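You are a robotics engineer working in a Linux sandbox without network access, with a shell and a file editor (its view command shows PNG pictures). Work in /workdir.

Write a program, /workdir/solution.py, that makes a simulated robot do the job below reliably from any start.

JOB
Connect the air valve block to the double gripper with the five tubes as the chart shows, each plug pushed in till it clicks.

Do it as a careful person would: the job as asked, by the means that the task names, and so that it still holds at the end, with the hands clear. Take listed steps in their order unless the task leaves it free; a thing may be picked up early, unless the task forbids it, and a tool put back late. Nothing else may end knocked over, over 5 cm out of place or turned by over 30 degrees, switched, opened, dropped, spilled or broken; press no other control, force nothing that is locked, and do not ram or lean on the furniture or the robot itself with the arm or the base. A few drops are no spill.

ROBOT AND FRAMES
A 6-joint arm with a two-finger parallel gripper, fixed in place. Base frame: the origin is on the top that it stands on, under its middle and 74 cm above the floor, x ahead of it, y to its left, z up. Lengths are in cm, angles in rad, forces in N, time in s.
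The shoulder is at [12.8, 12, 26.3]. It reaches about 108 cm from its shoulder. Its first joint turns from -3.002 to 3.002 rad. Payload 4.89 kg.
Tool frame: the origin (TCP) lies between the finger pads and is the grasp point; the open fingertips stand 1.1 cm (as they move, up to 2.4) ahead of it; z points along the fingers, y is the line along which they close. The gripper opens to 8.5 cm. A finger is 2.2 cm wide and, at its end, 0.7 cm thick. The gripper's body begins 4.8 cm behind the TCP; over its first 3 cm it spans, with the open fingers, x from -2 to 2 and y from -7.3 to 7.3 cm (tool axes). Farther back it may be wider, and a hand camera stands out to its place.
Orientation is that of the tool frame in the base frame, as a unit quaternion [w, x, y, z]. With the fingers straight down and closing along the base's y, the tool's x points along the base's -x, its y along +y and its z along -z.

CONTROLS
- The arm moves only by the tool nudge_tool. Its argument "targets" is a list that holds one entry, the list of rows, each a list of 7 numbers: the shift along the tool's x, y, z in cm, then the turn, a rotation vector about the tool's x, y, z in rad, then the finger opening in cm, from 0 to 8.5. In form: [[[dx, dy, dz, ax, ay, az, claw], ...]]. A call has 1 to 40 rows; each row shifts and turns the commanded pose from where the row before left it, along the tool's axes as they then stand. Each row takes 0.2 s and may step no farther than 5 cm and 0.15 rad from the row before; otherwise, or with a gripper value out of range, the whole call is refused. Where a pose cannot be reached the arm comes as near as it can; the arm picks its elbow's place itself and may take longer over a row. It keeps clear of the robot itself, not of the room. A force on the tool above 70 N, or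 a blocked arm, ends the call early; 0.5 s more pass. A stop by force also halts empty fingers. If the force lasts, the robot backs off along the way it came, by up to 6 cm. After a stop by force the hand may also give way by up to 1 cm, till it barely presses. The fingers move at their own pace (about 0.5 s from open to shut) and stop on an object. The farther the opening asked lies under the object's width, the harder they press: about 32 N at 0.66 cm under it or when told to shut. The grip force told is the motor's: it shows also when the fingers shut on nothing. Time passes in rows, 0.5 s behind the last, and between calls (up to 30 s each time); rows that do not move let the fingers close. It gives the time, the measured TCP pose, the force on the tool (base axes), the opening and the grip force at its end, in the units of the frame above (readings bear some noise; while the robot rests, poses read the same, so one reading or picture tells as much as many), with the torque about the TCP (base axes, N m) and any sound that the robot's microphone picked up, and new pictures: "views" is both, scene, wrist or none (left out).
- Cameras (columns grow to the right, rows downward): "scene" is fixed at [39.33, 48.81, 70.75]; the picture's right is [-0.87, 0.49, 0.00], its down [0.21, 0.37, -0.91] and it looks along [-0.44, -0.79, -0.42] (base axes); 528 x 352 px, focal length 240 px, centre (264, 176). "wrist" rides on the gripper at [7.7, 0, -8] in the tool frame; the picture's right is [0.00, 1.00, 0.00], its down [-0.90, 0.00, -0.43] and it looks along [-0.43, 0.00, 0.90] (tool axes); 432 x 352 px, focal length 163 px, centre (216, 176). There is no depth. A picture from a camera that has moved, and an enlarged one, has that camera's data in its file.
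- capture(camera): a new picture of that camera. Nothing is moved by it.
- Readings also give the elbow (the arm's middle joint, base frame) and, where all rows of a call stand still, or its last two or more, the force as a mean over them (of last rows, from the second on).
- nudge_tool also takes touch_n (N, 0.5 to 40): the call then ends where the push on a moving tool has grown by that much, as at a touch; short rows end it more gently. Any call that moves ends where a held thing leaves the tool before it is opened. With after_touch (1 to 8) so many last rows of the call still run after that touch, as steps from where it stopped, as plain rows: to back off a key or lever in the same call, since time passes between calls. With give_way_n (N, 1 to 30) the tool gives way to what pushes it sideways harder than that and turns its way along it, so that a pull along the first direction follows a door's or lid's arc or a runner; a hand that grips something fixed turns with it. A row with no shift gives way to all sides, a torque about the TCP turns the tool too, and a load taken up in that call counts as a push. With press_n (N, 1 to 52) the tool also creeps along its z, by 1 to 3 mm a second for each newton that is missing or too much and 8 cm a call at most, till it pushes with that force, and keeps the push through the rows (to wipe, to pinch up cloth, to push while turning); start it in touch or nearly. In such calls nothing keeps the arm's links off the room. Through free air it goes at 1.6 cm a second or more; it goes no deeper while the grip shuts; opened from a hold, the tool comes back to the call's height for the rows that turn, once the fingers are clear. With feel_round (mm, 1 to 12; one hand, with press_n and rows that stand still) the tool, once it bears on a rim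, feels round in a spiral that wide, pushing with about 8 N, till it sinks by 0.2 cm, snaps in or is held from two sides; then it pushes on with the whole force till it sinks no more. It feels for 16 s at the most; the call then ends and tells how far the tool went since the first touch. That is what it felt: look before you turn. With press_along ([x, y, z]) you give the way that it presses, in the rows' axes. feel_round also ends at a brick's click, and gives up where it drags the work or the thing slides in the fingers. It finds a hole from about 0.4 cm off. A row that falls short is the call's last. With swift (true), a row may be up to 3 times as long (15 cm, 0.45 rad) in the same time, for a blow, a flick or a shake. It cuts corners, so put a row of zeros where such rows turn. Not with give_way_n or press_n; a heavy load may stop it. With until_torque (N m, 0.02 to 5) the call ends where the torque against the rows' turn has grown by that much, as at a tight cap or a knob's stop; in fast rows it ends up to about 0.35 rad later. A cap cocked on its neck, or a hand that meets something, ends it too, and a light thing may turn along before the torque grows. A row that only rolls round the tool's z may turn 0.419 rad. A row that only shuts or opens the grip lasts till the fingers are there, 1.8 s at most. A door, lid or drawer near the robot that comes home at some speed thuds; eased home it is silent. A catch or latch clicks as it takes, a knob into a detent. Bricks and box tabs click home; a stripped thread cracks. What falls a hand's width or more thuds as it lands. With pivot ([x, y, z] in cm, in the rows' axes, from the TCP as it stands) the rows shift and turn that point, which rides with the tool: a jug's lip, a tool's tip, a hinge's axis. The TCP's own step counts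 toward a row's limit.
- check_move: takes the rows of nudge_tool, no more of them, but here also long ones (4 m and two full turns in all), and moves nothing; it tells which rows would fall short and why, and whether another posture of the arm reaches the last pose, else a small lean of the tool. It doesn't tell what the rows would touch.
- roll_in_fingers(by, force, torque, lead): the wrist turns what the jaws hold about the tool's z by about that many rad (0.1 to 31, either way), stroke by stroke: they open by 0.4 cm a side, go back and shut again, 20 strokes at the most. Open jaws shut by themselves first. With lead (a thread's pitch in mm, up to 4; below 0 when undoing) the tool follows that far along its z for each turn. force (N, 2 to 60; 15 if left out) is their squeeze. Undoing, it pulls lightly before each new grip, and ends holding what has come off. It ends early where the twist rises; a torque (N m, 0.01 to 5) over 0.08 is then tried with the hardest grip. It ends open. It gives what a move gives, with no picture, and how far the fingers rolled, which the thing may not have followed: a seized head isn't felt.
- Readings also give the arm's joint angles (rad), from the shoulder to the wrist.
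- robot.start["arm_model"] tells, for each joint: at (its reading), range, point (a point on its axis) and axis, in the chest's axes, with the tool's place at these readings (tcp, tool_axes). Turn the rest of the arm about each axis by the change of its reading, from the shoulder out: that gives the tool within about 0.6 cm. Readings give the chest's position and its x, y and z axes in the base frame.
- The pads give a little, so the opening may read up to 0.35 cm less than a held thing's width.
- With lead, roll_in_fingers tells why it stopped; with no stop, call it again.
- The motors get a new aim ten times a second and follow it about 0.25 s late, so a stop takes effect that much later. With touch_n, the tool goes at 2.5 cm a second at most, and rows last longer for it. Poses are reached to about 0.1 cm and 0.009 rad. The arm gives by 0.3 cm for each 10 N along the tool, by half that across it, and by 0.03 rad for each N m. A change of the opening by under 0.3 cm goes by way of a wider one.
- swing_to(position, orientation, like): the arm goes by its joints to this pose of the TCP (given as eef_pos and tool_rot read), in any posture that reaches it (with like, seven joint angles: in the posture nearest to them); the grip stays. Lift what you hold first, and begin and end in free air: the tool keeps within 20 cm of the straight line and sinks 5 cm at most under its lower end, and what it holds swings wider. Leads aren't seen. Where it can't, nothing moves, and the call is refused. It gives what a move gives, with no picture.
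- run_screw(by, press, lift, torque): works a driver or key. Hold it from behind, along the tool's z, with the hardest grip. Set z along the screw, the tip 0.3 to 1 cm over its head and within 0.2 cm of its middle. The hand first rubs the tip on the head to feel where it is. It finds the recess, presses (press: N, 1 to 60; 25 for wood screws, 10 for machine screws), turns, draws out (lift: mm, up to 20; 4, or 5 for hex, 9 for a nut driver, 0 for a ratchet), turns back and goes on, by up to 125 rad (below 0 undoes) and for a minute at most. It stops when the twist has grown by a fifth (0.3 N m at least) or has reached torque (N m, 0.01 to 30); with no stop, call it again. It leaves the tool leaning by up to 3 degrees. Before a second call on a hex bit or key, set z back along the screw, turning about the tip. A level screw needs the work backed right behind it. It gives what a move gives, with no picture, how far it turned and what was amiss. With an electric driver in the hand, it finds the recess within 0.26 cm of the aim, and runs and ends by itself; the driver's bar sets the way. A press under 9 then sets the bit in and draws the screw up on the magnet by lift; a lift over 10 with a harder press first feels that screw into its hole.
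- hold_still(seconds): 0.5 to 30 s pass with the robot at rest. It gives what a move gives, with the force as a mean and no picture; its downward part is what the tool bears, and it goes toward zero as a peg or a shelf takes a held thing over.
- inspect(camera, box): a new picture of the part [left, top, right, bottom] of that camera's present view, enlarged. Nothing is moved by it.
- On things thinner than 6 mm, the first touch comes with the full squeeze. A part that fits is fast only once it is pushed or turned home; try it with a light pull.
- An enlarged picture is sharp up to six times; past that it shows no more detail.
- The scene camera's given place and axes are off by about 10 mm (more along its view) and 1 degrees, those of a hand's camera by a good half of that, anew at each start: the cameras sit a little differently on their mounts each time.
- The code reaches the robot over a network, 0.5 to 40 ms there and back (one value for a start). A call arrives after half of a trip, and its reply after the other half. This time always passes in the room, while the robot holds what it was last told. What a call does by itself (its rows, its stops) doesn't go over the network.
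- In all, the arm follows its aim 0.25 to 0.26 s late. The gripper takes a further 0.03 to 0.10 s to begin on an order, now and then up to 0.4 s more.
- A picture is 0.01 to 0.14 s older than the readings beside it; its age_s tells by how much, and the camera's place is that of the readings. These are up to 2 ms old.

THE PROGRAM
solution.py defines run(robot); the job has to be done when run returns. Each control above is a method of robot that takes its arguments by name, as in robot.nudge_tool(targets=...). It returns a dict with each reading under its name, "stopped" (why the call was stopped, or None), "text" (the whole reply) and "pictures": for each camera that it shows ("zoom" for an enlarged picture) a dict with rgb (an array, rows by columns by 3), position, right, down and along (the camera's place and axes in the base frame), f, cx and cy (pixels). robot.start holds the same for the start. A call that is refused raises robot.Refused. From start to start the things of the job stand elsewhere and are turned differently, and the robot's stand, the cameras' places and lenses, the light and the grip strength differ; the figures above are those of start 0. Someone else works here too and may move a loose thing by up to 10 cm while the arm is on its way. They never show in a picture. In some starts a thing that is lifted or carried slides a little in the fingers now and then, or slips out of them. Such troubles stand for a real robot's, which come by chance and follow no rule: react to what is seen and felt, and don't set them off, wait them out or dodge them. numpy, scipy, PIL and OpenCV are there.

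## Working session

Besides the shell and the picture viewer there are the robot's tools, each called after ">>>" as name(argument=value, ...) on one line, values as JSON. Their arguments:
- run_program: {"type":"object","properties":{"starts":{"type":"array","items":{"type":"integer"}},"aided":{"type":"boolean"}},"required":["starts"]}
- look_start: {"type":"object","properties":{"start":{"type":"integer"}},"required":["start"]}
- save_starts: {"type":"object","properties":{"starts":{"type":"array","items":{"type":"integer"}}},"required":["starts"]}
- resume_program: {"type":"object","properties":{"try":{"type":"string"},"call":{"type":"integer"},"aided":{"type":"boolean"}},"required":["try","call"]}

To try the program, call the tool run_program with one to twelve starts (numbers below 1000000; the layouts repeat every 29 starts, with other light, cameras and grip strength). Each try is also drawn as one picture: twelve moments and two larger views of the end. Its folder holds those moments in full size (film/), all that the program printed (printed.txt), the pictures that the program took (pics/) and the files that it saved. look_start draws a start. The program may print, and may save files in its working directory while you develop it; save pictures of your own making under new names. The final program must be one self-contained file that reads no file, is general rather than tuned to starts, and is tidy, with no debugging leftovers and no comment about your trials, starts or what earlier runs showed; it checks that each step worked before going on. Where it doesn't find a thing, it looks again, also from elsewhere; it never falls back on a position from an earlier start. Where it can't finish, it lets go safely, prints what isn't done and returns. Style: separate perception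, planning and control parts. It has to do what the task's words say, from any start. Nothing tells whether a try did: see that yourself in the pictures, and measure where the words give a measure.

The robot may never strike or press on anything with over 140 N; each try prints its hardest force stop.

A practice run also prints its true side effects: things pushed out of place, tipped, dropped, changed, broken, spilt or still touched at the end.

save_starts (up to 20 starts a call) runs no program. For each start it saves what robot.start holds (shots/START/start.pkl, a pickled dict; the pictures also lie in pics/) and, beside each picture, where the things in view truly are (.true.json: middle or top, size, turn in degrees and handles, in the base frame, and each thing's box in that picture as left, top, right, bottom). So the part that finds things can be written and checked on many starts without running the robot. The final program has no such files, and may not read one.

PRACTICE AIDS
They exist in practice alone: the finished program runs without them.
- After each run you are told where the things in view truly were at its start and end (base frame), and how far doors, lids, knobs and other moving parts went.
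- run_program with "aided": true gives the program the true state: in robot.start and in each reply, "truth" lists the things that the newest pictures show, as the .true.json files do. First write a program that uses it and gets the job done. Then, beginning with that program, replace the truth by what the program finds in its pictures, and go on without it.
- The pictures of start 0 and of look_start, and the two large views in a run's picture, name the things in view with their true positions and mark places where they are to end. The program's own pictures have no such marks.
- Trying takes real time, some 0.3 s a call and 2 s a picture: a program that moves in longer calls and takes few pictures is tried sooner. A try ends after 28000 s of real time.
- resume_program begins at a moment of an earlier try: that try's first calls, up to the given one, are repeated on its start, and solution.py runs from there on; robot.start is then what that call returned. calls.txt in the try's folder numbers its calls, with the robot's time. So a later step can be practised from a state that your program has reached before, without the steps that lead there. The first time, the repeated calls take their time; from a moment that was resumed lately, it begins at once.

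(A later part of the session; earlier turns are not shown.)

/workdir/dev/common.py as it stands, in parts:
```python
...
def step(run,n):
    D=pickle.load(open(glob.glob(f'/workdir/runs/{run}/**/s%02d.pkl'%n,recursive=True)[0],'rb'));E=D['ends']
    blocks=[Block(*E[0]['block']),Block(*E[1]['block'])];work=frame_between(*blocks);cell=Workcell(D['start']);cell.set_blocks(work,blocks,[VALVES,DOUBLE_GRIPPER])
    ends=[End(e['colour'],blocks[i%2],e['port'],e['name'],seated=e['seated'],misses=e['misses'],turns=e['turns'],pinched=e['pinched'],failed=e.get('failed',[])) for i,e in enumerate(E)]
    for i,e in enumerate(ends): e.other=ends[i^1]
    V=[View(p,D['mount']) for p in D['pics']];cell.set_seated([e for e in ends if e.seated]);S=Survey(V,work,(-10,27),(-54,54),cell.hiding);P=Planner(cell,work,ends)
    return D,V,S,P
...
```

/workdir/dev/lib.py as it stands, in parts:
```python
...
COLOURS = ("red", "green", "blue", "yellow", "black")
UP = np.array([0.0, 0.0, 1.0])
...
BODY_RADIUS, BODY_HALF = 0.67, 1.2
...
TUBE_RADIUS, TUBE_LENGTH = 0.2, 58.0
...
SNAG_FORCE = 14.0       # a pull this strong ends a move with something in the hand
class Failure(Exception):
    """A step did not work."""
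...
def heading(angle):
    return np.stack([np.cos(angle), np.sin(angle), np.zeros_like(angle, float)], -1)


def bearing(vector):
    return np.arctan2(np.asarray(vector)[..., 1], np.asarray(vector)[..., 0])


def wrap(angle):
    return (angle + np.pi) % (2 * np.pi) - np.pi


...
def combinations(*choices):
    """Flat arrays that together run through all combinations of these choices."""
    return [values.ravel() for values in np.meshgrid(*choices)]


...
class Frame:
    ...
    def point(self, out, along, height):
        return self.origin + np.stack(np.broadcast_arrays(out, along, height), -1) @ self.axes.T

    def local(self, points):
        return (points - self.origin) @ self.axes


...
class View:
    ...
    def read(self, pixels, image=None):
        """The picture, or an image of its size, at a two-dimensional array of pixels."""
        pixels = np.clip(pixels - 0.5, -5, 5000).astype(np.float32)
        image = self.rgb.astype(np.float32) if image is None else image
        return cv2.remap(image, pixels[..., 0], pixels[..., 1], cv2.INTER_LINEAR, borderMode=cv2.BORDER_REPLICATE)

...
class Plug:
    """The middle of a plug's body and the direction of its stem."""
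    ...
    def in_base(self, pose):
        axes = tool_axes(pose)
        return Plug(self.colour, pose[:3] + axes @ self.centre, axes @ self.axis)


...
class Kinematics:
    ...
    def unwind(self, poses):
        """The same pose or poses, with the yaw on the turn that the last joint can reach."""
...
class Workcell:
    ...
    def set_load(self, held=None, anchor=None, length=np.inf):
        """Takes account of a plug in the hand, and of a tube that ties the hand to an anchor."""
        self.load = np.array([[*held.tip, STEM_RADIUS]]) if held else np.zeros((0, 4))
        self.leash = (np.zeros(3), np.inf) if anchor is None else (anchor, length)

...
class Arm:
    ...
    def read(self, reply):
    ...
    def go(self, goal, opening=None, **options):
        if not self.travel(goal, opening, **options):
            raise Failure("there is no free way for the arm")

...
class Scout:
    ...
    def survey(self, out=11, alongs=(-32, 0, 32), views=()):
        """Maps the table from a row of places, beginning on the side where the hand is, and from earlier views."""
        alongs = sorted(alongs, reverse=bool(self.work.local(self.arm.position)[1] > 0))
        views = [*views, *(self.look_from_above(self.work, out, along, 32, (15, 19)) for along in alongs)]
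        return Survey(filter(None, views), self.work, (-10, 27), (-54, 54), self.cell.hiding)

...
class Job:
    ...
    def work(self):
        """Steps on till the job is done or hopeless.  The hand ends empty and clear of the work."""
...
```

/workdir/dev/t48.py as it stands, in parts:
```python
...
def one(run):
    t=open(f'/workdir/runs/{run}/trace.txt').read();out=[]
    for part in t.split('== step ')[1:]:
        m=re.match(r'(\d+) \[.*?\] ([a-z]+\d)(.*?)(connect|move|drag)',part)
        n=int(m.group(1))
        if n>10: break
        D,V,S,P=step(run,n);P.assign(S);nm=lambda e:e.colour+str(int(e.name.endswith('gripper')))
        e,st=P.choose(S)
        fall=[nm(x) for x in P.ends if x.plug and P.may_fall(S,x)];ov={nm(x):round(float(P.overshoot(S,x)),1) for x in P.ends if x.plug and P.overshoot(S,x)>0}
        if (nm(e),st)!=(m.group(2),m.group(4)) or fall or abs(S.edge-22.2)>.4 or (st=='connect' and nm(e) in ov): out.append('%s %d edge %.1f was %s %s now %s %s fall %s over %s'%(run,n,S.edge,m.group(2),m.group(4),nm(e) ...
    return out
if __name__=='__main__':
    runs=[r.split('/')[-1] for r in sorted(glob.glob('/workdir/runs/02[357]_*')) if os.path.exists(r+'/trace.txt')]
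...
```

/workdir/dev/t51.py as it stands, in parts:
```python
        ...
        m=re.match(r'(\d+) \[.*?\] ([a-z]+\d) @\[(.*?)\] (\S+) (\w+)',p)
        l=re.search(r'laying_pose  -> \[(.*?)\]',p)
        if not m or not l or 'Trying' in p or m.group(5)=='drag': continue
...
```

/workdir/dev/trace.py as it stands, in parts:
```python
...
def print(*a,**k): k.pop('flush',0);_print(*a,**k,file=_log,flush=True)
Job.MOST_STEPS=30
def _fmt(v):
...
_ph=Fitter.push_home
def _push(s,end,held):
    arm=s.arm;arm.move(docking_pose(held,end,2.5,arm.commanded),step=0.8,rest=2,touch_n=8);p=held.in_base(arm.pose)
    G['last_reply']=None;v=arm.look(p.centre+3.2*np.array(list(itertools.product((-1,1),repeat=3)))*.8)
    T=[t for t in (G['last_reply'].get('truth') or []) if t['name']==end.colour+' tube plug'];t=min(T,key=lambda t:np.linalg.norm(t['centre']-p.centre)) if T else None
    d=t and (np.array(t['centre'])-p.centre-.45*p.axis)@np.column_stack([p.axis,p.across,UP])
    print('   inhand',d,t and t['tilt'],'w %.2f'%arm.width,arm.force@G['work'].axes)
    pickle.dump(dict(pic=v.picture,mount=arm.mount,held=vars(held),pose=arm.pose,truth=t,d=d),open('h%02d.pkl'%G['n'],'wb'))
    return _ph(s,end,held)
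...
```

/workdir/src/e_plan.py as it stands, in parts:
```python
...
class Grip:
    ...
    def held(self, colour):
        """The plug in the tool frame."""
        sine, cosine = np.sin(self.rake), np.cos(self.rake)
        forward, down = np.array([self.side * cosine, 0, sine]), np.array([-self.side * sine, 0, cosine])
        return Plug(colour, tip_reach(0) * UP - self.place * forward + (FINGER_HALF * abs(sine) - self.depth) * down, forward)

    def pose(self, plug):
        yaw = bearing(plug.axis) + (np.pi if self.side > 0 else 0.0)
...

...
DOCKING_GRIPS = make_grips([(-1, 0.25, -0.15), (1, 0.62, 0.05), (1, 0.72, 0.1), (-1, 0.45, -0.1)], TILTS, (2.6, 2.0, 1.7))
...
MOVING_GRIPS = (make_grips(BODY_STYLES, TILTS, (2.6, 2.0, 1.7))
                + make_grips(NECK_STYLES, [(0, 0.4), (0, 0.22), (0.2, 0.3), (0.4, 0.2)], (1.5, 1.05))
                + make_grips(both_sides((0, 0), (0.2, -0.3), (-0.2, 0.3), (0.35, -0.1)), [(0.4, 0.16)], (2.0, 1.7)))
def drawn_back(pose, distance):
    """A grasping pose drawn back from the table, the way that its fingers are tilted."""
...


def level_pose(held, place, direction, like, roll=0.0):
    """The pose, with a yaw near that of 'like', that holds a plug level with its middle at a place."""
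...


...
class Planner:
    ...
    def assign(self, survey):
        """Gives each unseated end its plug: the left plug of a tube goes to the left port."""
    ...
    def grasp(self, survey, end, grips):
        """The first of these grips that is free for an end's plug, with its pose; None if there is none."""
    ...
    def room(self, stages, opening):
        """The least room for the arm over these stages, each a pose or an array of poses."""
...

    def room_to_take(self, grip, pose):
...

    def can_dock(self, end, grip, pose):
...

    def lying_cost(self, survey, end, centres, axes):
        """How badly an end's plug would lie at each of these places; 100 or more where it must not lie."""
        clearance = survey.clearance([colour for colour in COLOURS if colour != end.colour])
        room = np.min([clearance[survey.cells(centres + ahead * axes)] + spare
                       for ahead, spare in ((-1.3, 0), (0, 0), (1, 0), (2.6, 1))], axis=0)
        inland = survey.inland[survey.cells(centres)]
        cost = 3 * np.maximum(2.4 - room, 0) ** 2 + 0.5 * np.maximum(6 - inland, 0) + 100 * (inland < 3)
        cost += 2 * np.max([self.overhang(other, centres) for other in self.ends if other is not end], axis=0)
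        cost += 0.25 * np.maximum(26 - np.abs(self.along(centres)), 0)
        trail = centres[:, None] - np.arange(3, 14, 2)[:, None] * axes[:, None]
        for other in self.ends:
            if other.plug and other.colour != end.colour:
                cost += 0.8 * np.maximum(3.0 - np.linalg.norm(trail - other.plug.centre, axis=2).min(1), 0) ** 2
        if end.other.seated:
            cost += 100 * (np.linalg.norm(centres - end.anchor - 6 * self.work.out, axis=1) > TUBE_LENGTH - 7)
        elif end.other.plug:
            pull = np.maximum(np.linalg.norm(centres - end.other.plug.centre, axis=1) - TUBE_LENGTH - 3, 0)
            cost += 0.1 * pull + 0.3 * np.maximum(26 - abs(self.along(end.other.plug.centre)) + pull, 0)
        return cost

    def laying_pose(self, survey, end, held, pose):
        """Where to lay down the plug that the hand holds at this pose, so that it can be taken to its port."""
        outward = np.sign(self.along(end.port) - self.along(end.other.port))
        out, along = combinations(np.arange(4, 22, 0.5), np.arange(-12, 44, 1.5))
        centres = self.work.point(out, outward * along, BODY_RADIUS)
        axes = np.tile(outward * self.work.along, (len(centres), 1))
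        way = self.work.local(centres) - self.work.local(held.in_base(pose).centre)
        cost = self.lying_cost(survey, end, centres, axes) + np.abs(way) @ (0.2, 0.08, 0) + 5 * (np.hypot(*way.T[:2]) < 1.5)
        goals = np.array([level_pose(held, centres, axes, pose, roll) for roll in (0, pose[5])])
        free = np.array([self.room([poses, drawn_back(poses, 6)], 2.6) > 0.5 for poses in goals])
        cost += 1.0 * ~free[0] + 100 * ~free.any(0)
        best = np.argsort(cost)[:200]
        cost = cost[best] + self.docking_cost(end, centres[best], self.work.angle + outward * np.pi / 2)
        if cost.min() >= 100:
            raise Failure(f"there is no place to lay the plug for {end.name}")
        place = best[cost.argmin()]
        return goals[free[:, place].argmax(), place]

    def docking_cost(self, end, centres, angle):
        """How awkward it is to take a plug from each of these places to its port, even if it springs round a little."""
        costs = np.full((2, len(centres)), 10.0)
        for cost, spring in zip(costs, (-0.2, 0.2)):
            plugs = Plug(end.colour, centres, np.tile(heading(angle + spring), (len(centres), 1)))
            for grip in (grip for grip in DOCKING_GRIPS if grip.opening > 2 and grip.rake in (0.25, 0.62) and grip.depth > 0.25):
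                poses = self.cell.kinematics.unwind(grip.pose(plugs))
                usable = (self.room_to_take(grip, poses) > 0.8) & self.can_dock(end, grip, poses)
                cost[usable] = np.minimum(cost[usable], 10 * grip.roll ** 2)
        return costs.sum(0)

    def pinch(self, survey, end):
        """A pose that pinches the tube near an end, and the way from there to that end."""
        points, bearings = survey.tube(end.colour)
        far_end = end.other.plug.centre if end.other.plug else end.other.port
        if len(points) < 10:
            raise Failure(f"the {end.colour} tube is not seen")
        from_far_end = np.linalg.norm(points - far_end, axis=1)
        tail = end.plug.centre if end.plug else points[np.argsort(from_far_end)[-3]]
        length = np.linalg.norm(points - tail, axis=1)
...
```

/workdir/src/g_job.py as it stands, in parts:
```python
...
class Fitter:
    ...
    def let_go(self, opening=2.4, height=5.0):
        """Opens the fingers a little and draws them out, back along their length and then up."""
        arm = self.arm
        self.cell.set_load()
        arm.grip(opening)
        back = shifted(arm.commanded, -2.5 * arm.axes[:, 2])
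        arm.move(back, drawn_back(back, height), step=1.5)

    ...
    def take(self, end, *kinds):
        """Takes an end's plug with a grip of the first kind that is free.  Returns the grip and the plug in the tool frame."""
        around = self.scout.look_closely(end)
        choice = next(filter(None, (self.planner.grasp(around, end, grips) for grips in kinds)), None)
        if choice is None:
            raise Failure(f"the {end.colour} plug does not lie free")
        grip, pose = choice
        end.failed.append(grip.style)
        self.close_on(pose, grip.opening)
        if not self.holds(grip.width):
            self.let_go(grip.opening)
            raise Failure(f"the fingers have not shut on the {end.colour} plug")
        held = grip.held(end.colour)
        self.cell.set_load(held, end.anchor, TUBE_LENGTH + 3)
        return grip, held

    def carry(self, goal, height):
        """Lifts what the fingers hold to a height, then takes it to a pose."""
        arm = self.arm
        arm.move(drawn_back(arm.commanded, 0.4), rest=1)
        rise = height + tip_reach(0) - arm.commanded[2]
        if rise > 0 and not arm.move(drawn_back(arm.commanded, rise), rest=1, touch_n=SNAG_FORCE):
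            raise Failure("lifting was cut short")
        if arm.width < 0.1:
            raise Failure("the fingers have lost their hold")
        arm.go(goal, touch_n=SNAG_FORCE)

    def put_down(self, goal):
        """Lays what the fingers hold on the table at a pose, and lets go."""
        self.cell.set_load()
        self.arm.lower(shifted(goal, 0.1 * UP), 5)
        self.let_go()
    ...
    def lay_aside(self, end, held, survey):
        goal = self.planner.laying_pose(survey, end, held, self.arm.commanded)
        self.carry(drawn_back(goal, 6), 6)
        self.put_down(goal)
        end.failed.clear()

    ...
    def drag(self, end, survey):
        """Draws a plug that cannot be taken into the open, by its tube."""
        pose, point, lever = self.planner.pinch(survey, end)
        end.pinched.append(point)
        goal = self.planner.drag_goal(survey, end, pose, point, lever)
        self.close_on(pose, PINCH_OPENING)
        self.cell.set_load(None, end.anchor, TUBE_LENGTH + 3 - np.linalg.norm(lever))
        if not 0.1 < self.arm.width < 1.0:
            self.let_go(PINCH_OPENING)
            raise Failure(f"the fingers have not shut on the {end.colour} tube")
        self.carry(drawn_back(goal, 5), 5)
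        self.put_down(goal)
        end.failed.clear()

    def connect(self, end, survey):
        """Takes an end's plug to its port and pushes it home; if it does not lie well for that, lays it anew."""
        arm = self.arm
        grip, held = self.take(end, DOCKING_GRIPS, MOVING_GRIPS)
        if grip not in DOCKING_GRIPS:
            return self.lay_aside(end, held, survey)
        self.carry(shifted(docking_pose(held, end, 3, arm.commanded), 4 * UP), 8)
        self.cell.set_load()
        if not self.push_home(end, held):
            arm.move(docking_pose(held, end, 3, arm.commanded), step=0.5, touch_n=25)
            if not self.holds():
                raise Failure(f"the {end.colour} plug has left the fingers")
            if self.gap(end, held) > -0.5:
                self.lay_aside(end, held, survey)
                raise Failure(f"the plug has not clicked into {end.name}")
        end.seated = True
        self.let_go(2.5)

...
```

```bash
cd /workdir && grep -B4 -A2 -i "thud\|left the tool" runs/028_start119/trace.txt | cut -c1-200; python3 dev/brief.py 028_start{145,131,117,121,124,158,132,138,125,133,135} | sed 's/ SLID None None//' | grep -v "connect *$" | cut -c1-170
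```

```text
== step 12 [418 804s] yellow1 @[10.06 39.29] 1.40 move | unseen []
   grasp yellow1 @[10.   39.31] 1.37 G(-1 -0.50 0.0 0.55 2.6) [10.23 40.45  2.77  1.37  0.5   0.  ]
[430 828s] close_on  -> None w 1.37 F [-0.06  0.    0.04]
[430 828s] laying_pose  -> [13.5  32.66  2.77  1.57  0.5   0.  ] 
     [436] stopped in row 4: the held thing left the tool; the commanded pose is now the measured one
== step 13 [442 855s] yellow1 @[12.04 35.42] 0.87 move | unseen []
   grasp yellow1 @[12.   35.39] 0.83 G(-1 -0.25 0.0 0.55 2.6) [12.4  35.83  2.74  0.83  0.25  0.  ]
--
== step 20 [621 1195s] yellow1 @[16.46 36.86] 1.05 move | unseen []
   grasp yellow1 @[16.45 36.87] 0.99 G(-1 0.00 0.0 0.55 2.6) [16.45 36.87  2.54  0.99  0.    0.  ]
[631 1216s] close_on  -> None w 1.31 F [-0.06  0.04 -0.01]
[631 1216s] laying_pose  -> [16.5  31.5   2.54  1.57 -0.    0.  ] 
     [638]  heard: thud
== step 21 [647 1246s] yellow1 @[12.19 38.1 ] 1.05 move | unseen []
   grasp yellow1 @[12.24 38.05] 1.11 G(-1 0.00 0.0 0.55 2.6) [12.24 38.05  2.54  1.11  0.    0.  ]
--
== step 30 [880 1688s] yellow1 @[16.16 36.86] 1.05 move | unseen []
   grasp yellow1 @[16.19 36.86] 1.00 G(-1 0.00 0.0 0.55 2.6) [16.19 36.86  2.54  1.    0.    0.  ]
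[891 1710s] close_on  -> None w 1.34 F [ 0.2  -0.19 -0.05]
[891 1710s] laying_pose  -> [16.5  31.5   2.54  1.57 -0.    0.  ] 
     [898]  heard: thud
Not done: the yellow tube is not connected to port 3 of the gripper.
##### 028_start145
1 [43] black1 @[ 3.96 27.79] 1.57 move G(-1 0.00 0.0 0.55 2.0) to[16, 32]
2 [74] yellow0 @[ 1.78 -23.42] -1.92 move G(-1 0.00 -0.4 0.20 1.5 COLLAR) !not shut on the yellow plug.
3 [94] green1 @[10.3 23.97] 1.40 connect G(1 0.62 0.2 0.33 2.6) 
5 [176] yellow0 @[ 1.58 -24.36] -1.92 move G(1 0.00 0.4 0.20 1.5 COLLAR) to[8, -25]
7 [236] black0 @[ 3.76 -26.1 ] -1.22 move to[13, -27]
9 [301] black1 @[16.06 31.6 ] 1.40 connect G(1 0.62 -0.1 0.42 2.6)
12 [427] green0 @[ -0.16 -30.26] -1.57 connect G(-1 0.25 -0.2 0.33 2.6)
14 [516] yellow1 @[ 5.94 33.64] 1.22 move { [528] row 6: touch} to[9, 38]
15 [543] yellow1 @[ 8.92 37.65] 1.57 connect G(1 0.62 0.2 0.33 2.6) { [553] row 6: touch}  check  
##### 028_start131
1 [34] black1 @[ 3.31 24.02] 1.57 move G(1 -0.50 -0.2 0.33 1.7) { [43] row 6: touch} to[7, 28]
2 [59] green1 @[10.9 21.99] 1.40 connect G(1 0.62 0.2 0.33 2.6) 
3 [98] black1 @[ 7.13 27.09] 1.57 move to[7, 30]
5 [156] yellow0 @[ 8.82 -28.73] -1.40 connect G(-1 0.25 0.0 0.55 1.7) 
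6 [193] black0 @[ 1.98 -29.92] -1.75 connect G(-1 0.25 -0.1 0.42 2.6) 
11 [387] yellow1 @[12.98 39.14] 1.57 connect G(1 0.62 -0.2 0.33 2.6) 
12 [428] black1 @[ 8.27 34.43] 1.22 connect G(1 0.62 -0.1 0.42 2.6)  check  
##### 028_start117
1 [34] blue1 @[12.58 26.15] 1.92 move G(-1 -0.25 0.0 0.22 1.5 COLLAR) to[17, 28]
2 [55] yellow0 @[ 4.45 -17.92] -1.92 connect G(-1 0.25 -0.3 0.26 2.6)
3 [88] green0 @[ 3.16 -23.52] -1.57 connect G(-1 0.00 -0.3 0.26 1.7) to[10, -27]
4 [111] red0 @[ 14.76 -25.7 ] -1.57 connect  { [133] row 12: touch} {(-0.26 -1N) [134] row 3: it sank and bears again, or is held} feel
5 [148] black1 @[10.8 27.69] 1.75 connect G(1 0.62 0.0 0.55 2.0) 
10 [358] green1 @[15.26 34.23] 1.40 connect G(1 0.62 -0.2 0.33 2.6) 
12 [434] blue1 @[16.85 28.28] 1.57 connect  check  
##### 028_start121
1 [32] green0 @[ 2.67 -24.22] -1.57 move G(-1 -0.50 -0.3 0.26 2.0) to[12, -28]
2 [55] yellow0 @[ 8.42 -14.23] -1.57 connect G(-1 0.25 0.0 0.55 1.7) { [62] row 6: touch} 
3 [92] black1 @[ 2.77 27.48] 1.75 move G(1 0.00 -0.3 0.26 2.6) { [98] row 6: touch} to[8, 27]
9 [297] red1 @[14.77 32.99] 1.57 connect G(1 0.62 -0.1 0.42 1.7) 
11 [364] yellow1 @[13.77 43.15] 1.40 connect G(1 0.62 -0.2 0.33 2.6) 
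12 [403] green1 @[ 1.28 31.65] 1.92 move G(1 0.38 -0.1 0.42 2.6) to[4, 32]
13 [433] green1 @[ 4.06 33.23] 1.57 connect  check  
##### 028_start124
1 [34] black1 @[ 3.06 21.59] 1.40 move G(1 0.25 -0.4 0.20 1.1 STEM) to[8, 31]
2 [60] yellow0 @[ 2.56 -20.89] -1.92 connect G(-1 0.45 -0.3 0.26 2.0)
3 [102] red0 @[ 15.66 -17.62] -1.57 connect G(-1 0.25 0.0 0.55 2.0) 
4 [142] blue1 @[19.03 23.32] 1.57 connect G(1 0.62 0.0 0.55 2.0)
6 [218] black0 @[ 0.78 -31.41] -1.57 connect G(-1 0.25 -0.2 0.33 2.6) 
11 [406] black1 @[10.89 29.47] 1.57 connect  check  
##### 028_start158
1 [37] yellow0 @[ 2.67 -15.52] -1.57 move G(-1 0.00 -0.4 0.20 1.1 COLLAR) to[15, -25]
2 [60] blue1 @[ 3.17 19.11] 1.57 move G(1 0.25 -0.3 0.26 2.0) to[8, 26]
3 [79] green1 @[13.68 25.46] 1.40 connect G(1 0.62 0.1 0.42 2.6) 
4 [113] blue1 @[ 7.14 27.04] 1.57 move G(1 0.25 -0.1 0.42 2.6) to[14, 26]
7 [207] red0 @[ 2.87 -26.5 ] -1.75 connect to[15, -28]
8 [228] black0 @[ 6.14 -22.68] -1.57 move to[18, -26]
10 [280] blue0 @[ 10.31 -31.31] -1.40 move G(-1 0.00 0.0 0.40 1.5 COLLAR) { [288] row 6: touch} to[16, -29]
11 [302] yellow1 @[ 1.29 31.85] 1.40 move G(1 0.50 -0.3 0.26 2.6) { [308] row 6: touch} to[7, 30]
13 [357] red1 @[11.5 31.31] 1.40 connect G(1 0.62 -0.2 0.33 2.6) 
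14 [394] yellow1 @[ 7.04 31.9 ] 1.57 connect G(1 0.62 0.0 0.24 2.6)
16 [464] black1 @[16.7 31.75] 1.40 connect G(1 0.62 -0.1 0.42 2.6) 
17 [499] black0 @[ 19.43 -28.98] -1.40 connect  check  
##### 028_start132
1 [32] yellow0 @[ 7.63 -19.81] -1.57 connect G(-1 0.25 -0.3 0.26 1.7)
2 [63] green1 @[11.89 25.5 ] 1.57 connect G(1 0.62 -0.2 0.33 2.6) 
4 [135] black1 @[ 4.16 31.45] 1.57 move to[6, 35]
6 [192] blue1 @[ 0.94 16.78] 1.57 drag at[5, -29] to[8, -42]
7 [213] blue1 @[1.78 3.32] 1.75 connect | unseen ['blue0'] G(1 0.62 -0.2 0.33 2.6) 
8 [250] green0 @[ 10.26 -29.87] -1.57 connect G(-1 0.25 -0.2 0.33 2.6) 
10 [320] yellow1 @[ 9.12 40.62] 1.57 connect G(1 0.62 0.1 0.42 2.6) 
12 [387] black1 @[ 6.34 35.86] 1.22 connect G(1 0.62 -0.1 0.42 2.6)  check  
##### 028_start138
1 [32] red0 @[ 7.27 -14.23] -1.75 move G(-1 -0.50 -0.1 0.42 1.7) to[16, -28] { [43] row 16: touch}
5 [170] black1 @[ 1.97 22.68] 1.92 drag at[5, 15] !there is no place to lay the plug for port 4 of th
6 [180] green1 @[12.68 25.51] 1.57 move to[10, 26]
7 [210] black1 @[ 2.12 22.63] 1.92 move G(1 0.50 -0.3 0.26 2.0) to[14, 26] { [226] row 16: touch}
8 [234] green1 @[10.2 25.46] 1.57 connect G(1 0.62 0.1 0.42 2.6) 
9 [271] black1 @[13.77 27.34] 1.57 connect G(1 0.62 -0.1 0.42 2.6) 
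13 [425] red1 @[ 4.35 30.66] 1.75 connect G(1 0.72 -0.2 0.33 1.7) 
14 [465] yellow1 @[ 6.34 36.46] 1.57 connect G(1 0.62 0.1 0.42 2.6)  check  
##### 028_start125
1 [37] yellow0 @[ 2.08 -25.36] -1.57 move G(-1 -0.50 -0.1 0.42 2.0) to[10, -21]
2 [62] black1 @[ 5.65 26.1 ] 1.57 move to[6, 31]
3 [92] green0 @[ 12.79 -24.32] -1.57 move to[12, -18]
4 [120] blue1 @[15.17 23.82] 1.75 move G(-1 -0.50 0.0 0.55 2.0) to[14, 33]
5 [144] green0 @[ 12.39 -19.36] -1.05 move G(-1 0.00 0.0 0.40 1.5 COLLAR) to[14, -25]
8 [257] blue0 @[ 18.24 -29.03] -1.57 connect G(-1 0.25 0.0 0.55 2.0) 
11 [385] red1 @[17.65 27.84] 1.57 connect G(1 0.62 0.0 0.55 2.0) 
12 [426] green1 @[16.16 34.87] 1.40 connect G(1 0.62 -0.1 0.42 2.6) 
13 [469] yellow1 @[ 1.29 39.28] 1.57 connect G(1 0.62 -0.1 0.42 2.6) 
14 [505] blue1 @[14.77 28.03] 2.09 connect  { [527] row 10: touch} {(-0.02 2N) [528] row 3: it sank and bears again, or is held } feel
15 [546] black1 @[ 8.13 28.28] 1.57 move to[7, 30] { [564] row 16: touch}
16 [575] black1 @[ 6.79 30.31] 1.40 connect G(1 0.62 -0.2 0.33 2.6)  check  
##### 028_start133
1 [44] green1 @[ 4.06 20.7 ] 1.57 move G(1 0.25 -0.2 0.33 2.6) to[4, 32]
2 [72] black1 @[ 6.04 26.65] 1.57 move G(1 0.25 -0.2 0.33 1.7) to[8, 28]
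3 [97] green0 @[ 3.17 -27.39] -1.57 connect G(-1 0.25 -0.3 0.26 2.6) 
4 [133] yellow0 @[ 1.03 -18.56] -1.57 drag at[3, 1] to[10, 17]
5 [164] yellow0 @[ 5.45 -2.38] -1.92 move | unseen ['yellow1'] to[11, -29]
6 [188] blue0 @[ 19.03 -21.59] -1.57 move to[18, -15]
7 [209] black0 @[ 13.28 -31.75] -1.40 connect G(-1 0.25 0.0 0.55 2.0) 
8 [248] red0 @[ 15.86 -25.4 ] -1.57 move to[16, -32]
9 [274] red0 @[ 15.86 -31.85] -1.57 move to[14, -27]
10 [300] blue0 @[ 17.74 -14.82] -1.40 drag at[17, -7] to[18, -16] to[18, -16]
13 [397] yellow1 @[11.1 31.65] 1.57 connect G(1 0.62 -0.1 0.42 1.7) 
17 [562] green1 @[ 4.36 33.59] 1.40 connect G(1 0.62 -0.1 0.42 2.6) 
18 [602] yellow0 @[ 10.9 -30.46] -1.57 connect  check  
##### 028_start135
1 [40] black1 @[ 6.14 23.82] 1.57 move to[17, 31]
2 [73] yellow0 @[ 1.48 -20.55] -1.92 move G(-1 0.00 -0.4 0.20 1.1 COLLAR) to[19, -26]
3 [98] blue1 @[15.81 25.55] 1.22 move G(-1 -0.50 -0.1 0.42 2.6) to[14, 31]
5 [163] green1 @[11.1 25.51] 1.57 connect G(1 0.62 -0.2 0.33 2.6) 
6 [208] black0 @[ 5.35 -26.95] -1.57 move to[13, -28]
7 [235] blue0 @[ 17.05 -30.56] -1.57 connect G(-1 0.25 0.1 0.42 1.7) 
9 [317] black1 @[17.49 31.6 ] 1.40 connect G(1 0.62 -0.1 0.42 2.0) 
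14 [518] blue1 @[14.57 29.23] 1.75 connect  check  
```

```bash
cd /workdir && rm -rf src_028 && cp -r src src_028 && python3 - <<'E'
p='src/e_plan.py';s=open(p).read()
a=s.index('    def laying_pose');b=s.index('    def pinch')
s=s[:a]+'''    def laying_pose(self, survey, end, held, pose):
        """Where to lay down the plug that the hand holds at this pose, so that it can be taken to its port.

        It is to point sideways, or somewhat towards the blocks.  Once let go it springs round a little, and
        farther if its tube has been pushed together; more is allowed for each try that it has already cost."""
        outward = np.sign(self.along(end.port) - self.along(end.other.port))
        out, along, turn = combinations(np.arange(4, 22, 0.5), np.arange(-12, 44, 1.5), (0, 0.45, 0.9))
        centres = self.work.point(out, outward * along, BODY_RADIUS)
        angles = self.work.angle + outward * (np.pi / 2 + turn)
        way = self.work.local(centres) - self.work.local(held.in_base(pose).centre)
        cost = self.lying_cost(survey, end, centres, heading(angles)) + 4 * turn
        cost += np.abs(way) @ (0.2, 0.08, 0) + 5 * (np.hypot(*way.T[:2]) < 1.5)
        goals = np.array([level_pose(held, centres, heading(angles), pose, roll) for roll in (0, pose[5])])
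        free = np.array([self.room([poses, drawn_back(poses, 6)], 2.6) > 0.5 for poses in goals])
        cost += 1.0 * ~free[0] + 100 * ~free.any(0)
        best = np.concatenate([np.argsort(cost + 200 * (turn != size))[:120] for size in np.unique(turn)])
        spring = np.minimum(0.1 + 0.1 * end.turns + 0.1 * np.maximum(-outward * way[best, 1], 0), 1.0)
        cost = cost[best] + sum(self.docking_cost(end, centres[best], angles[best] - outward * swing) for swing in (spring, -0.2))
        if cost.min() >= 100:
            raise Failure(f"there is no place to lay the plug for {end.name}")
        place = best[cost.argmin()]
        return goals[free[:, place].argmax(), place]

    def docking_cost(self, end, centres, angles):
        """How awkward it is to take a plug to its port from each of these places, lying at these angles."""
        cost = np.full(len(centres), 10.0)
        for grip in (grip for grip in DOCKING_GRIPS if grip.opening > 2 and grip.rake in (0.25, 0.62) and grip.depth > 0.25):
            poses = self.cell.kinematics.unwind(grip.pose(Plug(end.colour, centres, heading(angles))))
            usable = (self.room_to_take(grip, poses) > 0.8) & self.can_dock(end, grip, poses)
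            cost[usable] = np.minimum(cost[usable], 10 * grip.roll ** 2)
        return cost

'''+s[b:]
s=s.replace("""        cost += 0.25 * np.maximum(26 - np.abs(self.along(centres)), 0)
""","""        cost += 0.25 * np.maximum(26 - np.abs(self.along(centres)), 0)
        cost += np.maximum(self.out(centres - 7 * axes) + 3 - survey.edge, 0)
""")
open(p,'w').write(s)
E
awk 'length>130' src/*.py; sh dev/mk.sh dev/trace.py; cd dev; cat > t52.py <<'E'
from common import *
import re,os
from multiprocessing import Pool
cv2.setNumThreads(1)
def one(run):
    t=open(f'/workdir/runs/{run}/trace.txt').read();out=[]
    for part in t.split('== step ')[1:]:
        m=re.match(r'(\d+) \[.*?\] ([a-z]+)(\d) @\[(.*?)\] (\S+) (move)',part);l=re.search(r'laying_pose  -> \[(.*?)\]',part)
        if not m or not l or int(m.group(1))>17: continue
        n=int(m.group(1));D,V,S,P=step(run,n);P.assign(S);w=P.work;e=P.ends[2*COLOURS.index(m.group(2))+int(m.group(3))];e.turns+=1
        g=e.plug and P.grasp(S,e,MOVING_GRIPS)
        if not g: continue
        g,p=g;h=g.held(e.colour);P.cell.set_load(h,e.anchor,TUBE_LENGTH+3);t0=time.time()
        try: q=h.in_base(P.laying_pose(S,e,h,p));r='%s %.2f'%(w.local(q.centre)[:2],wrap(bearing(q.axis)-w.angle))
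        except Failure: r='FAIL'
        out.append('%s %2d %s%s t%d [%s] %s was %s now %s  %.1fs'%(run,n,m.group(2),m.group(3),e.turns,m.group(4),m.group(5),np.array(l.group(1).split()[:2],float).round(),r,time.time()-t0))
    return out
if __name__=='__main__':
    runs=[r.split('/')[-1] for r in sorted(glob.glob('/workdir/runs/028_*')) if os.path.exists(r+'/trace.txt')]
    for o in Pool(2).imap(one,runs): print('\n'.join(o),flush=True) if o else None
E
time python3 t52.py
```

```text
028_start117  1 blue1 t1 [12.58 26.15] 1.92 was [17. 28.] now [17. 30.] 1.57  4.9s
028_start119  1 black0 t1 [  2.18 -27.98] -1.57 was [ 13. -28.] now [ 12.5 -27. ] -2.02  4.5s
028_start119 11 yellow1 t1 [ 2.87 43.9 ] 1.57 was [10. 40.] now [16. 39.] 2.47  5.9s
028_start119 12 yellow1 t2 [10.06 39.29] 1.40 was [14. 33.] now [15.5 39. ] 2.02  6.9s
028_start119 13 yellow1 t3 [12.04 35.42] 0.87 was [14. 32.] now [14. 36.] 2.02  6.2s
028_start119 14 yellow1 t4 [12.84 33.09] 0.70 was [16. 32.] now [13.5 37.5] 2.02  5.9s
028_start119 15 yellow1 t5 [17.6  31.61] 0.52 was [16. 36.] now [16. 36.] 2.02  5.8s
028_start119 16 yellow1 t6 [16.51 37.01] 1.05 was [16. 32.] now [16. 39.] 2.02  5.6s
028_start119 17 yellow1 t7 [17.75 31.7 ] 0.52 was [16. 36.] now [16.5 36. ] 2.02  6.8s
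028_start121  1 green0 t1 [  2.67 -24.22] -1.57 was [ 12. -28.] now [ 12. -27.] -2.02  4.1s
028_start121  3 black1 t1 [ 2.77 27.48] 1.75 was [ 8. 27.] now [ 8. 27.] 2.47  5.0s
028_start121 12 green1 t1 [ 1.28 31.65] 1.92 was [ 4. 32.] now [ 4.5 33. ] 2.47  6.3s
028_start124  1 black1 t1 [ 3.06 21.59] 1.40 was [ 8. 31.] now [ 8.  28.5] 1.57  4.6s
028_start125  1 yellow0 t1 [  2.08 -25.36] -1.57 was [ 10. -21.] now [ 12.5 -30. ] -2.02  4.5s
028_start125  2 black1 t1 [ 5.65 26.1 ] 1.57 was [ 6. 31.] now [ 6.5 30. ] 1.57  4.3s
028_start125  3 green0 t1 [ 12.79 -24.32] -1.57 was [ 12. -18.] now [ 13. -30.] -2.02  4.6s
028_start125  4 blue1 t1 [15.17 23.82] 1.75 was [14. 33.] now [14.  31.5] 1.57  4.7s
028_start125  5 green0 t2 [ 12.39 -19.36] -1.05 was [ 14. -25.] now [ 13.5 -27. ] -1.57  4.8s
028_start125 15 black1 t2 [ 8.13 28.28] 1.57 was [ 7. 30.] now [ 7.5 30. ] 1.57  7.1s
028_start131  1 black1 t1 [ 3.31 24.02] 1.57 was [ 7. 28.] now [ 6.5 24. ] 2.02  5.1s
028_start131  3 black1 t2 [ 7.13 27.09] 1.57 was [ 7. 30.] now [ 7. 30.] 1.57  5.4s
028_start132  4 black1 t1 [ 4.16 31.45] 1.57 was [ 6. 35.] now [ 5.5 36. ] 1.57  5.5s
028_start133  1 green1 t1 [ 4.06 20.7 ] 1.57 was [ 4. 32.] now [ 4.  34.5] 2.47  4.8s
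028_start133  2 black1 t1 [ 6.04 26.65] 1.57 was [ 8. 28.] now [ 7.5 34.5] 2.47  4.8s
028_start133  5 yellow0 t2 [ 5.45 -2.38] -1.92 was [ 11. -29.] now [  7. -27.] -2.47  4.3s
028_start133  6 blue0 t1 [ 19.03 -21.59] -1.57 was [ 18. -15.] now [ 16.5 -30. ] -2.02  4.9s
028_start133  8 red0 t1 [ 15.86 -25.4 ] -1.57 was [ 16. -32.] now [ 16.  -31.5] -2.02  4.4s
028_start133  9 red0 t2 [ 15.86 -31.85] -1.57 was [ 14. -27.] now [ 13. -33.] -2.02  4.7s
028_start135  1 black1 t1 [ 6.14 23.82] 1.57 was [17. 31.] now [ 4.5 33. ] 2.02  5.2s
028_start135  2 yellow0 t1 [  1.48 -20.55] -1.92 was [ 19. -26.] now [ 13.5 -31.5] -2.02  4.5s
028_start135  3 blue1 t1 [15.81 25.55] 1.22 was [14. 31.] now [14. 30.] 1.57  4.3s
028_start135  6 black0 t1 [  5.35 -26.95] -1.57 was [ 13. -28.] now [ 14. -27.] -2.02  5.3s
028_start138  1 red0 t1 [  7.27 -14.23] -1.75 was [ 16. -28.] now [ 16. -27.] -2.02  4.7s
028_start138  6 green1 t1 [12.68 25.51] 1.57 was [10. 26.] now [10.  25.5] 1.57  5.5s
028_start138  7 black1 t2 [ 2.12 22.63] 1.92 was [14. 26.] now [10.  34.5] 2.02  6.0s
028_start145  1 black1 t1 [ 3.96 27.79] 1.57 was [16. 32.] now [10.  31.5] 2.02  5.0s
028_start145  5 yellow0 t2 [  1.58 -24.36] -1.92 was [  8. -25.] now [  7.5 -27. ] -1.57  5.8s
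028_start145  7 black0 t1 [  3.76 -26.1 ] -1.22 was [ 13. -27.] now [ 12. -27.] -2.02  6.1s
028_start145 14 yellow1 t1 [ 5.94 33.64] 1.22 was [ 9. 38.] now [ 9.  37.5] 1.57  8.0s
028_start158  1 yellow0 t1 [  2.67 -15.52] -1.57 was [ 15. -25.] now [ 15. -27.] -2.02  5.7s
028_start158  2 blue1 t1 [ 3.17 19.11] 1.57 was [ 8. 26.] now [ 6.5 16.5] 2.47  5.6s
028_start158  4 blue1 t2 [ 7.14 27.04] 1.57 was [14. 26.] now [ 8.  31.5] 2.47  4.9s
028_start158  8 black0 t1 [  6.14 -22.68] -1.57 was [ 18. -26.] now [  6. -27.] -2.47  5.7s
028_start158 10 blue0 t1 [ 10.31 -31.31] -1.40 was [ 16. -29.] now [ 11.5 -37.5] -2.02  6.3s
028_start158 11 yellow1 t1 [ 1.29 31.85] 1.40 was [ 7. 30.] now [ 7. 30.] 2.47  6.3s
real	2m55.548s
user	5m15.196s
sys	0m2.239s
```

```bash
cd /workdir && python3 - <<'E'
p='src/g_job.py';s=open(p).read()
s=s.replace("""        held = grip.held(end.colour)
        self.cell.set_load(held, end.anchor, TUBE_LENGTH + 3)
        return grip, held

    def carry(self, goal, height):
        \"\"\"Lifts what the fingers hold to a height, then takes it to a pose.\"\"\"
        arm = self.arm
""","""        return grip, grip.held(end.colour)

    def carry(self, goal, height, end, held=None, length=TUBE_LENGTH):
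        \"\"\"Lifts an end's plug, or its tube at this length from the other end, to a height, then takes it to a pose.\"\"\"
        arm = self.arm
        self.cell.set_load(held, end.anchor, length + 3)
""")
s=s.replace("""        arm.go(goal, touch_n=SNAG_FORCE)

    def put_down(self, goal):
        \"\"\"Lays what the fingers hold on the table at a pose, and lets go.\"\"\"
        self.cell.set_load()
""","""        arm.go(goal, touch_n=SNAG_FORCE)
        self.cell.set_load()

    def put_down(self, goal):
        \"\"\"Lays what the fingers hold on the table at a pose, and lets go.\"\"\"
""")
s=s.replace("""        arm = self.arm
        self.cell.set_load()
        arm.grip(opening)""","""        arm = self.arm
        arm.grip(opening)""")
s=s.replace("self.carry(drawn_back(goal, 6), 6)","self.carry(drawn_back(goal, 6), 6, end, held)")
s=s.replace("""        self.cell.set_load(None, end.anchor, TUBE_LENGTH + 3 - np.linalg.norm(lever))
""","")
s=s.replace("self.carry(drawn_back(goal, 5), 5)","self.carry(drawn_back(goal, 5), 5, end, length=TUBE_LENGTH - np.linalg.norm(lever))")
s=s.replace("""4 * UP), 8)
        self.cell.set_load()
""","""4 * UP), 8, end, held)
""")
open(p,'w').write(s)
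E
grep -n "set_load" src/*.py; sh dev/mk.sh dev/trace.py; cd dev; sed -i 's/P.cell.set_load(h,e.anchor,TUBE_LENGTH+3);//' t52.py; time python3 t52.py
```

```text
src/d_cell.py:42:    def set_load(self, held=None, anchor=None, length=np.inf):
src/g_job.py:187:        self.cell.set_load(held, end.anchor, length + 3)
src/g_job.py:195:        self.cell.set_load()
src/g_job.py:205:        self.cell.set_load()
028_start117  1 blue1 t1 [12.58 26.15] 1.92 was [17. 28.] now [17. 30.] 1.57  5.8s
028_start119  1 black0 t1 [  2.18 -27.98] -1.57 was [ 13. -28.] now [  6.5 -28.5] -1.57  5.5s
028_start119 11 yellow1 t1 [ 2.87 43.9 ] 1.57 was [10. 40.] now [15.5 39. ] 2.02  8.1s
028_start119 12 yellow1 t2 [10.06 39.29] 1.40 was [14. 33.] now [15.5 39. ] 2.02  8.7s
028_start119 13 yellow1 t3 [12.04 35.42] 0.87 was [14. 32.] now [14. 36.] 2.02  7.7s
028_start119 14 yellow1 t4 [12.84 33.09] 0.70 was [16. 32.] now [13.5 37.5] 2.02  8.3s
028_start119 15 yellow1 t5 [17.6  31.61] 0.52 was [16. 36.] now [16. 36.] 2.02  8.3s
028_start119 16 yellow1 t6 [16.51 37.01] 1.05 was [16. 32.] now [16. 39.] 2.02  7.9s
028_start119 17 yellow1 t7 [17.75 31.7 ] 0.52 was [16. 36.] now [16.5 36. ] 2.02  7.8s
028_start121  1 green0 t1 [  2.67 -24.22] -1.57 was [ 12. -28.] now [  5.5 -30. ] -1.57  5.7s
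028_start121  3 black1 t1 [ 2.77 27.48] 1.75 was [ 8. 27.] now [ 8. 27.] 1.57  5.3s
028_start121 12 green1 t1 [ 1.28 31.65] 1.92 was [ 4. 32.] now [ 6.5 33. ] 1.57  7.7s
028_start124  1 black1 t1 [ 3.06 21.59] 1.40 was [ 8. 31.] now [ 8.  28.5] 1.57  6.1s
028_start125  1 yellow0 t1 [  2.08 -25.36] -1.57 was [ 10. -21.] now [  5.5 -27. ] -1.57  6.1s
028_start125  2 black1 t1 [ 5.65 26.1 ] 1.57 was [ 6. 31.] now [ 6.5 30. ] 1.57  5.9s
028_start125  3 green0 t1 [ 12.79 -24.32] -1.57 was [ 12. -18.] now [ 13.5 -30. ] -1.57  5.4s
028_start125  4 blue1 t1 [15.17 23.82] 1.75 was [14. 33.] now [14.  31.5] 1.57  6.0s
028_start125  5 green0 t2 [ 12.39 -19.36] -1.05 was [ 14. -25.] now [ 13.5 -27. ] -1.57  6.1s
028_start125 15 black1 t2 [ 8.13 28.28] 1.57 was [ 7. 30.] now [ 7.5 30. ] 1.57  8.2s
028_start131  1 black1 t1 [ 3.31 24.02] 1.57 was [ 7. 28.] now [ 8.  28.5] 1.57  5.5s
028_start131  3 black1 t2 [ 7.13 27.09] 1.57 was [ 7. 30.] now [ 7. 30.] 1.57  5.6s
028_start132  4 black1 t1 [ 4.16 31.45] 1.57 was [ 6. 35.] now [ 5.5 36. ] 1.57  6.8s
028_start133  1 green1 t1 [ 4.06 20.7 ] 1.57 was [ 4. 32.] now [ 9.5 24. ] 1.57  5.3s
028_start133  2 black1 t1 [ 6.04 26.65] 1.57 was [ 8. 28.] now [ 7. 30.] 1.57  6.0s
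028_start133  5 yellow0 t2 [ 5.45 -2.38] -1.92 was [ 11. -29.] now [  7. -27.] -1.57  6.0s
028_start133  6 blue0 t1 [ 19.03 -21.59] -1.57 was [ 18. -15.] now [ 19. -27.] -1.57  6.1s
028_start133  8 red0 t1 [ 15.86 -25.4 ] -1.57 was [ 16. -32.] now [ 16.  -31.5] -1.57  6.2s
028_start133  9 red0 t2 [ 15.86 -31.85] -1.57 was [ 14. -27.] now [ 14.5 -27. ] -1.57  7.1s
028_start135  1 black1 t1 [ 6.14 23.82] 1.57 was [17. 31.] now [ 4.5 33. ] 2.02  6.1s
028_start135  2 yellow0 t1 [  1.48 -20.55] -1.92 was [ 19. -26.] now [  8. -27.] -1.57  5.2s
028_start135  3 blue1 t1 [15.81 25.55] 1.22 was [14. 31.] now [14. 30.] 1.57  5.6s
028_start135  6 black0 t1 [  5.35 -26.95] -1.57 was [ 13. -28.] now [  7.5 -27. ] -1.57  6.3s
028_start138  1 red0 t1 [  7.27 -14.23] -1.75 was [ 16. -28.] now [  6.5 -27. ] -1.57  6.5s
028_start138  6 green1 t1 [12.68 25.51] 1.57 was [10. 26.] now [10.  25.5] 1.57  6.5s
028_start138  7 black1 t2 [ 2.12 22.63] 1.92 was [14. 26.] now [15.  28.5] 1.57  6.6s
028_start145  1 black1 t1 [ 3.96 27.79] 1.57 was [16. 32.] now [10.  31.5] 2.02  5.9s
028_start145  5 yellow0 t2 [  1.58 -24.36] -1.92 was [  8. -25.] now [  7.5 -27. ] -1.57  6.7s
028_start145  7 black0 t1 [  3.76 -26.1 ] -1.22 was [ 13. -27.] now [  6.5 -27. ] -1.57  7.4s
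028_start145 14 yellow1 t1 [ 5.94 33.64] 1.22 was [ 9. 38.] now [ 9.  37.5] 1.57  8.5s
028_start158  1 yellow0 t1 [  2.67 -15.52] -1.57 was [ 15. -25.] now [ 15. -27.] -1.57  5.9s
028_start158  2 blue1 t1 [ 3.17 19.11] 1.57 was [ 8. 26.] now [ 7. 27.] 1.57  5.8s
028_start158  4 blue1 t2 [ 7.14 27.04] 1.57 was [14. 26.] now [14. 27.] 2.02  5.6s
028_start158  8 black0 t1 [  6.14 -22.68] -1.57 was [ 18. -26.] now [  6.5 -27. ] -1.57  5.9s
028_start158 10 blue0 t1 [ 10.31 -31.31] -1.40 was [ 16. -29.] now [  7.5 -31.5] -1.57  6.0s
028_start158 11 yellow1 t1 [ 1.29 31.85] 1.40 was [ 7. 30.] now [ 6. 36.] 2.02  5.8s
real	3m30.848s
user	6m12.207s
sys	0m3.235s
```

```bash
cd /workdir && python3 - <<'E'
p='src/e_plan.py';s=open(p).read()
s=s.replace("""            usable = (self.room_to_take(grip, poses) > 0.8) & self.can_dock(end, grip, poses)
            cost[usable] = np.minimum(cost[usable], 10 * grip.roll ** 2)
        return cost
""","""            room = self.room_to_take(grip, poses)
            usable = (room > 0.8) & self.can_dock(end, grip, poses)
            cost = np.where(usable, np.minimum(cost, 10 * grip.roll ** 2 + 0.6 * np.maximum(2 - room, 0)), cost)
        return cost
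""")
open(p,'w').write(s)
E
sed -i 's/Job.MOST_STEPS=30/Job.MOST_STEPS=34/' dev/trace.py; sed -i "s/^def _push(s,end,held):/def _push(s,end,held):\n    if 'truth' not in s.arm.robot.start: return _ph(s,end,held)/" dev/trace.py; sh dev/mk.sh dev/trace.py; sed -n 172,262p src/g_job.py
```

```text
        around = self.scout.look_closely(end)
        choice = next(filter(None, (self.planner.grasp(around, end, grips) for grips in kinds)), None)
        if choice is None:
            raise Failure(f"the {end.colour} plug does not lie free")
        grip, pose = choice
        end.failed.append(grip.style)
        self.close_on(pose, grip.opening)
        if not self.holds(grip.width):
            self.let_go(grip.opening)
            raise Failure(f"the fingers have not shut on the {end.colour} plug")
        return grip, grip.held(end.colour)

    def carry(self, goal, height, end, held=None, length=TUBE_LENGTH):
        """Lifts an end's plug, or its tube at this length from the other end, to a height, then takes it to a pose."""
        arm = self.arm
        self.cell.set_load(held, end.anchor, length + 3)
        arm.move(drawn_back(arm.commanded, 0.4), rest=1)
        rise = height + tip_reach(0) - arm.commanded[2]
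        if rise > 0 and not arm.move(drawn_back(arm.commanded, rise), rest=1, touch_n=SNAG_FORCE):
            raise Failure("lifting was cut short")
        if arm.width < 0.1:
            raise Failure("the fingers have lost their hold")
        arm.go(goal, touch_n=SNAG_FORCE)
        self.cell.set_load()

    def put_down(self, goal):
        """Lays what the fingers hold on the table at a pose, and lets go."""
        self.arm.lower(shifted(goal, 0.1 * UP), 5)
        self.let_go()

    def recover(self):
        """Empties the hand after a failed step: what it still holds goes back to where it was taken."""
        arm = self.arm
        self.cell.set_load()
        if arm.opening == 0 and arm.width > 0.1:
            with contextlib.suppress(Failure):
                arm.go(drawn_back(self.taken_at, 4), touch_n=SNAG_FORCE)
                self.put_down(self.taken_at)
        if arm.opening == 0:
            self.let_go()

    def lay_aside(self, end, held, survey):
        goal = self.planner.laying_pose(survey, end, held, self.arm.commanded)
        self.carry(drawn_back(goal, 6), 6, end, held)
        self.put_down(goal)
        end.failed.clear()

    def move(self, end, survey):
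        """Lays an end's plug where it can be taken to its port."""
        self.lay_aside(end, self.take(end, MOVING_GRIPS)[1], survey)

    def drag(self, end, survey):
        """Draws a plug that cannot be taken into the open, by its tube."""
        pose, point, lever = self.planner.pinch(survey, end)
        end.pinched.append(point)
        goal = self.planner.drag_goal(survey, end, pose, point, lever)
        self.close_on(pose, PINCH_OPENING)
        if not 0.1 < self.arm.width < 1.0:
            self.let_go(PINCH_OPENING)
            raise Failure(f"the fingers have not shut on the {end.colour} tube")
        self.carry(drawn_back(goal, 5), 5, end, length=TUBE_LENGTH - np.linalg.norm(lever))
        self.put_down(goal)
        end.failed.clear()

    def connect(self, end, survey):
        """Takes an end's plug to its port and pushes it home; if it does not lie well for that, lays it anew."""
        arm = self.arm
        grip, held = self.take(end, DOCKING_GRIPS, MOVING_GRIPS)
        if grip not in DOCKING_GRIPS:
            return self.lay_aside(end, held, survey)
        self.carry(shifted(docking_pose(held, end, 3, arm.commanded), 4 * UP), 8, end, held)
        if not self.push_home(end, held):
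            arm.move(docking_pose(held, end, 3, arm.commanded), step=0.5, touch_n=25)
            if not self.holds():
                raise Failure(f"the {end.colour} plug has left the fingers")
            if self.gap(end, held) > -0.5:
                self.lay_aside(end, held, survey)
                raise Failure(f"the plug has not clicked into {end.name}")
        end.seated = True
        self.let_go(2.5)

    def gap(self, end, held):
        """How far the tip of the held plug is in front of its port."""
        return (held.in_base(self.arm.pose).tip - end.port) @ end.block.out

    def push_home(self, end, held):
        """Pushes the held plug into its port, up to its stop.  True once it has clicked and stands a light pull."""
        arm, out = self.arm, end.block.out
        ready = docking_pose(held, end, 0.7, arm.commanded)
        if not arm.move(docking_pose(held, end, 2.5, arm.commanded), ready, step=0.8, rest=2, touch_n=8):
            return False
```

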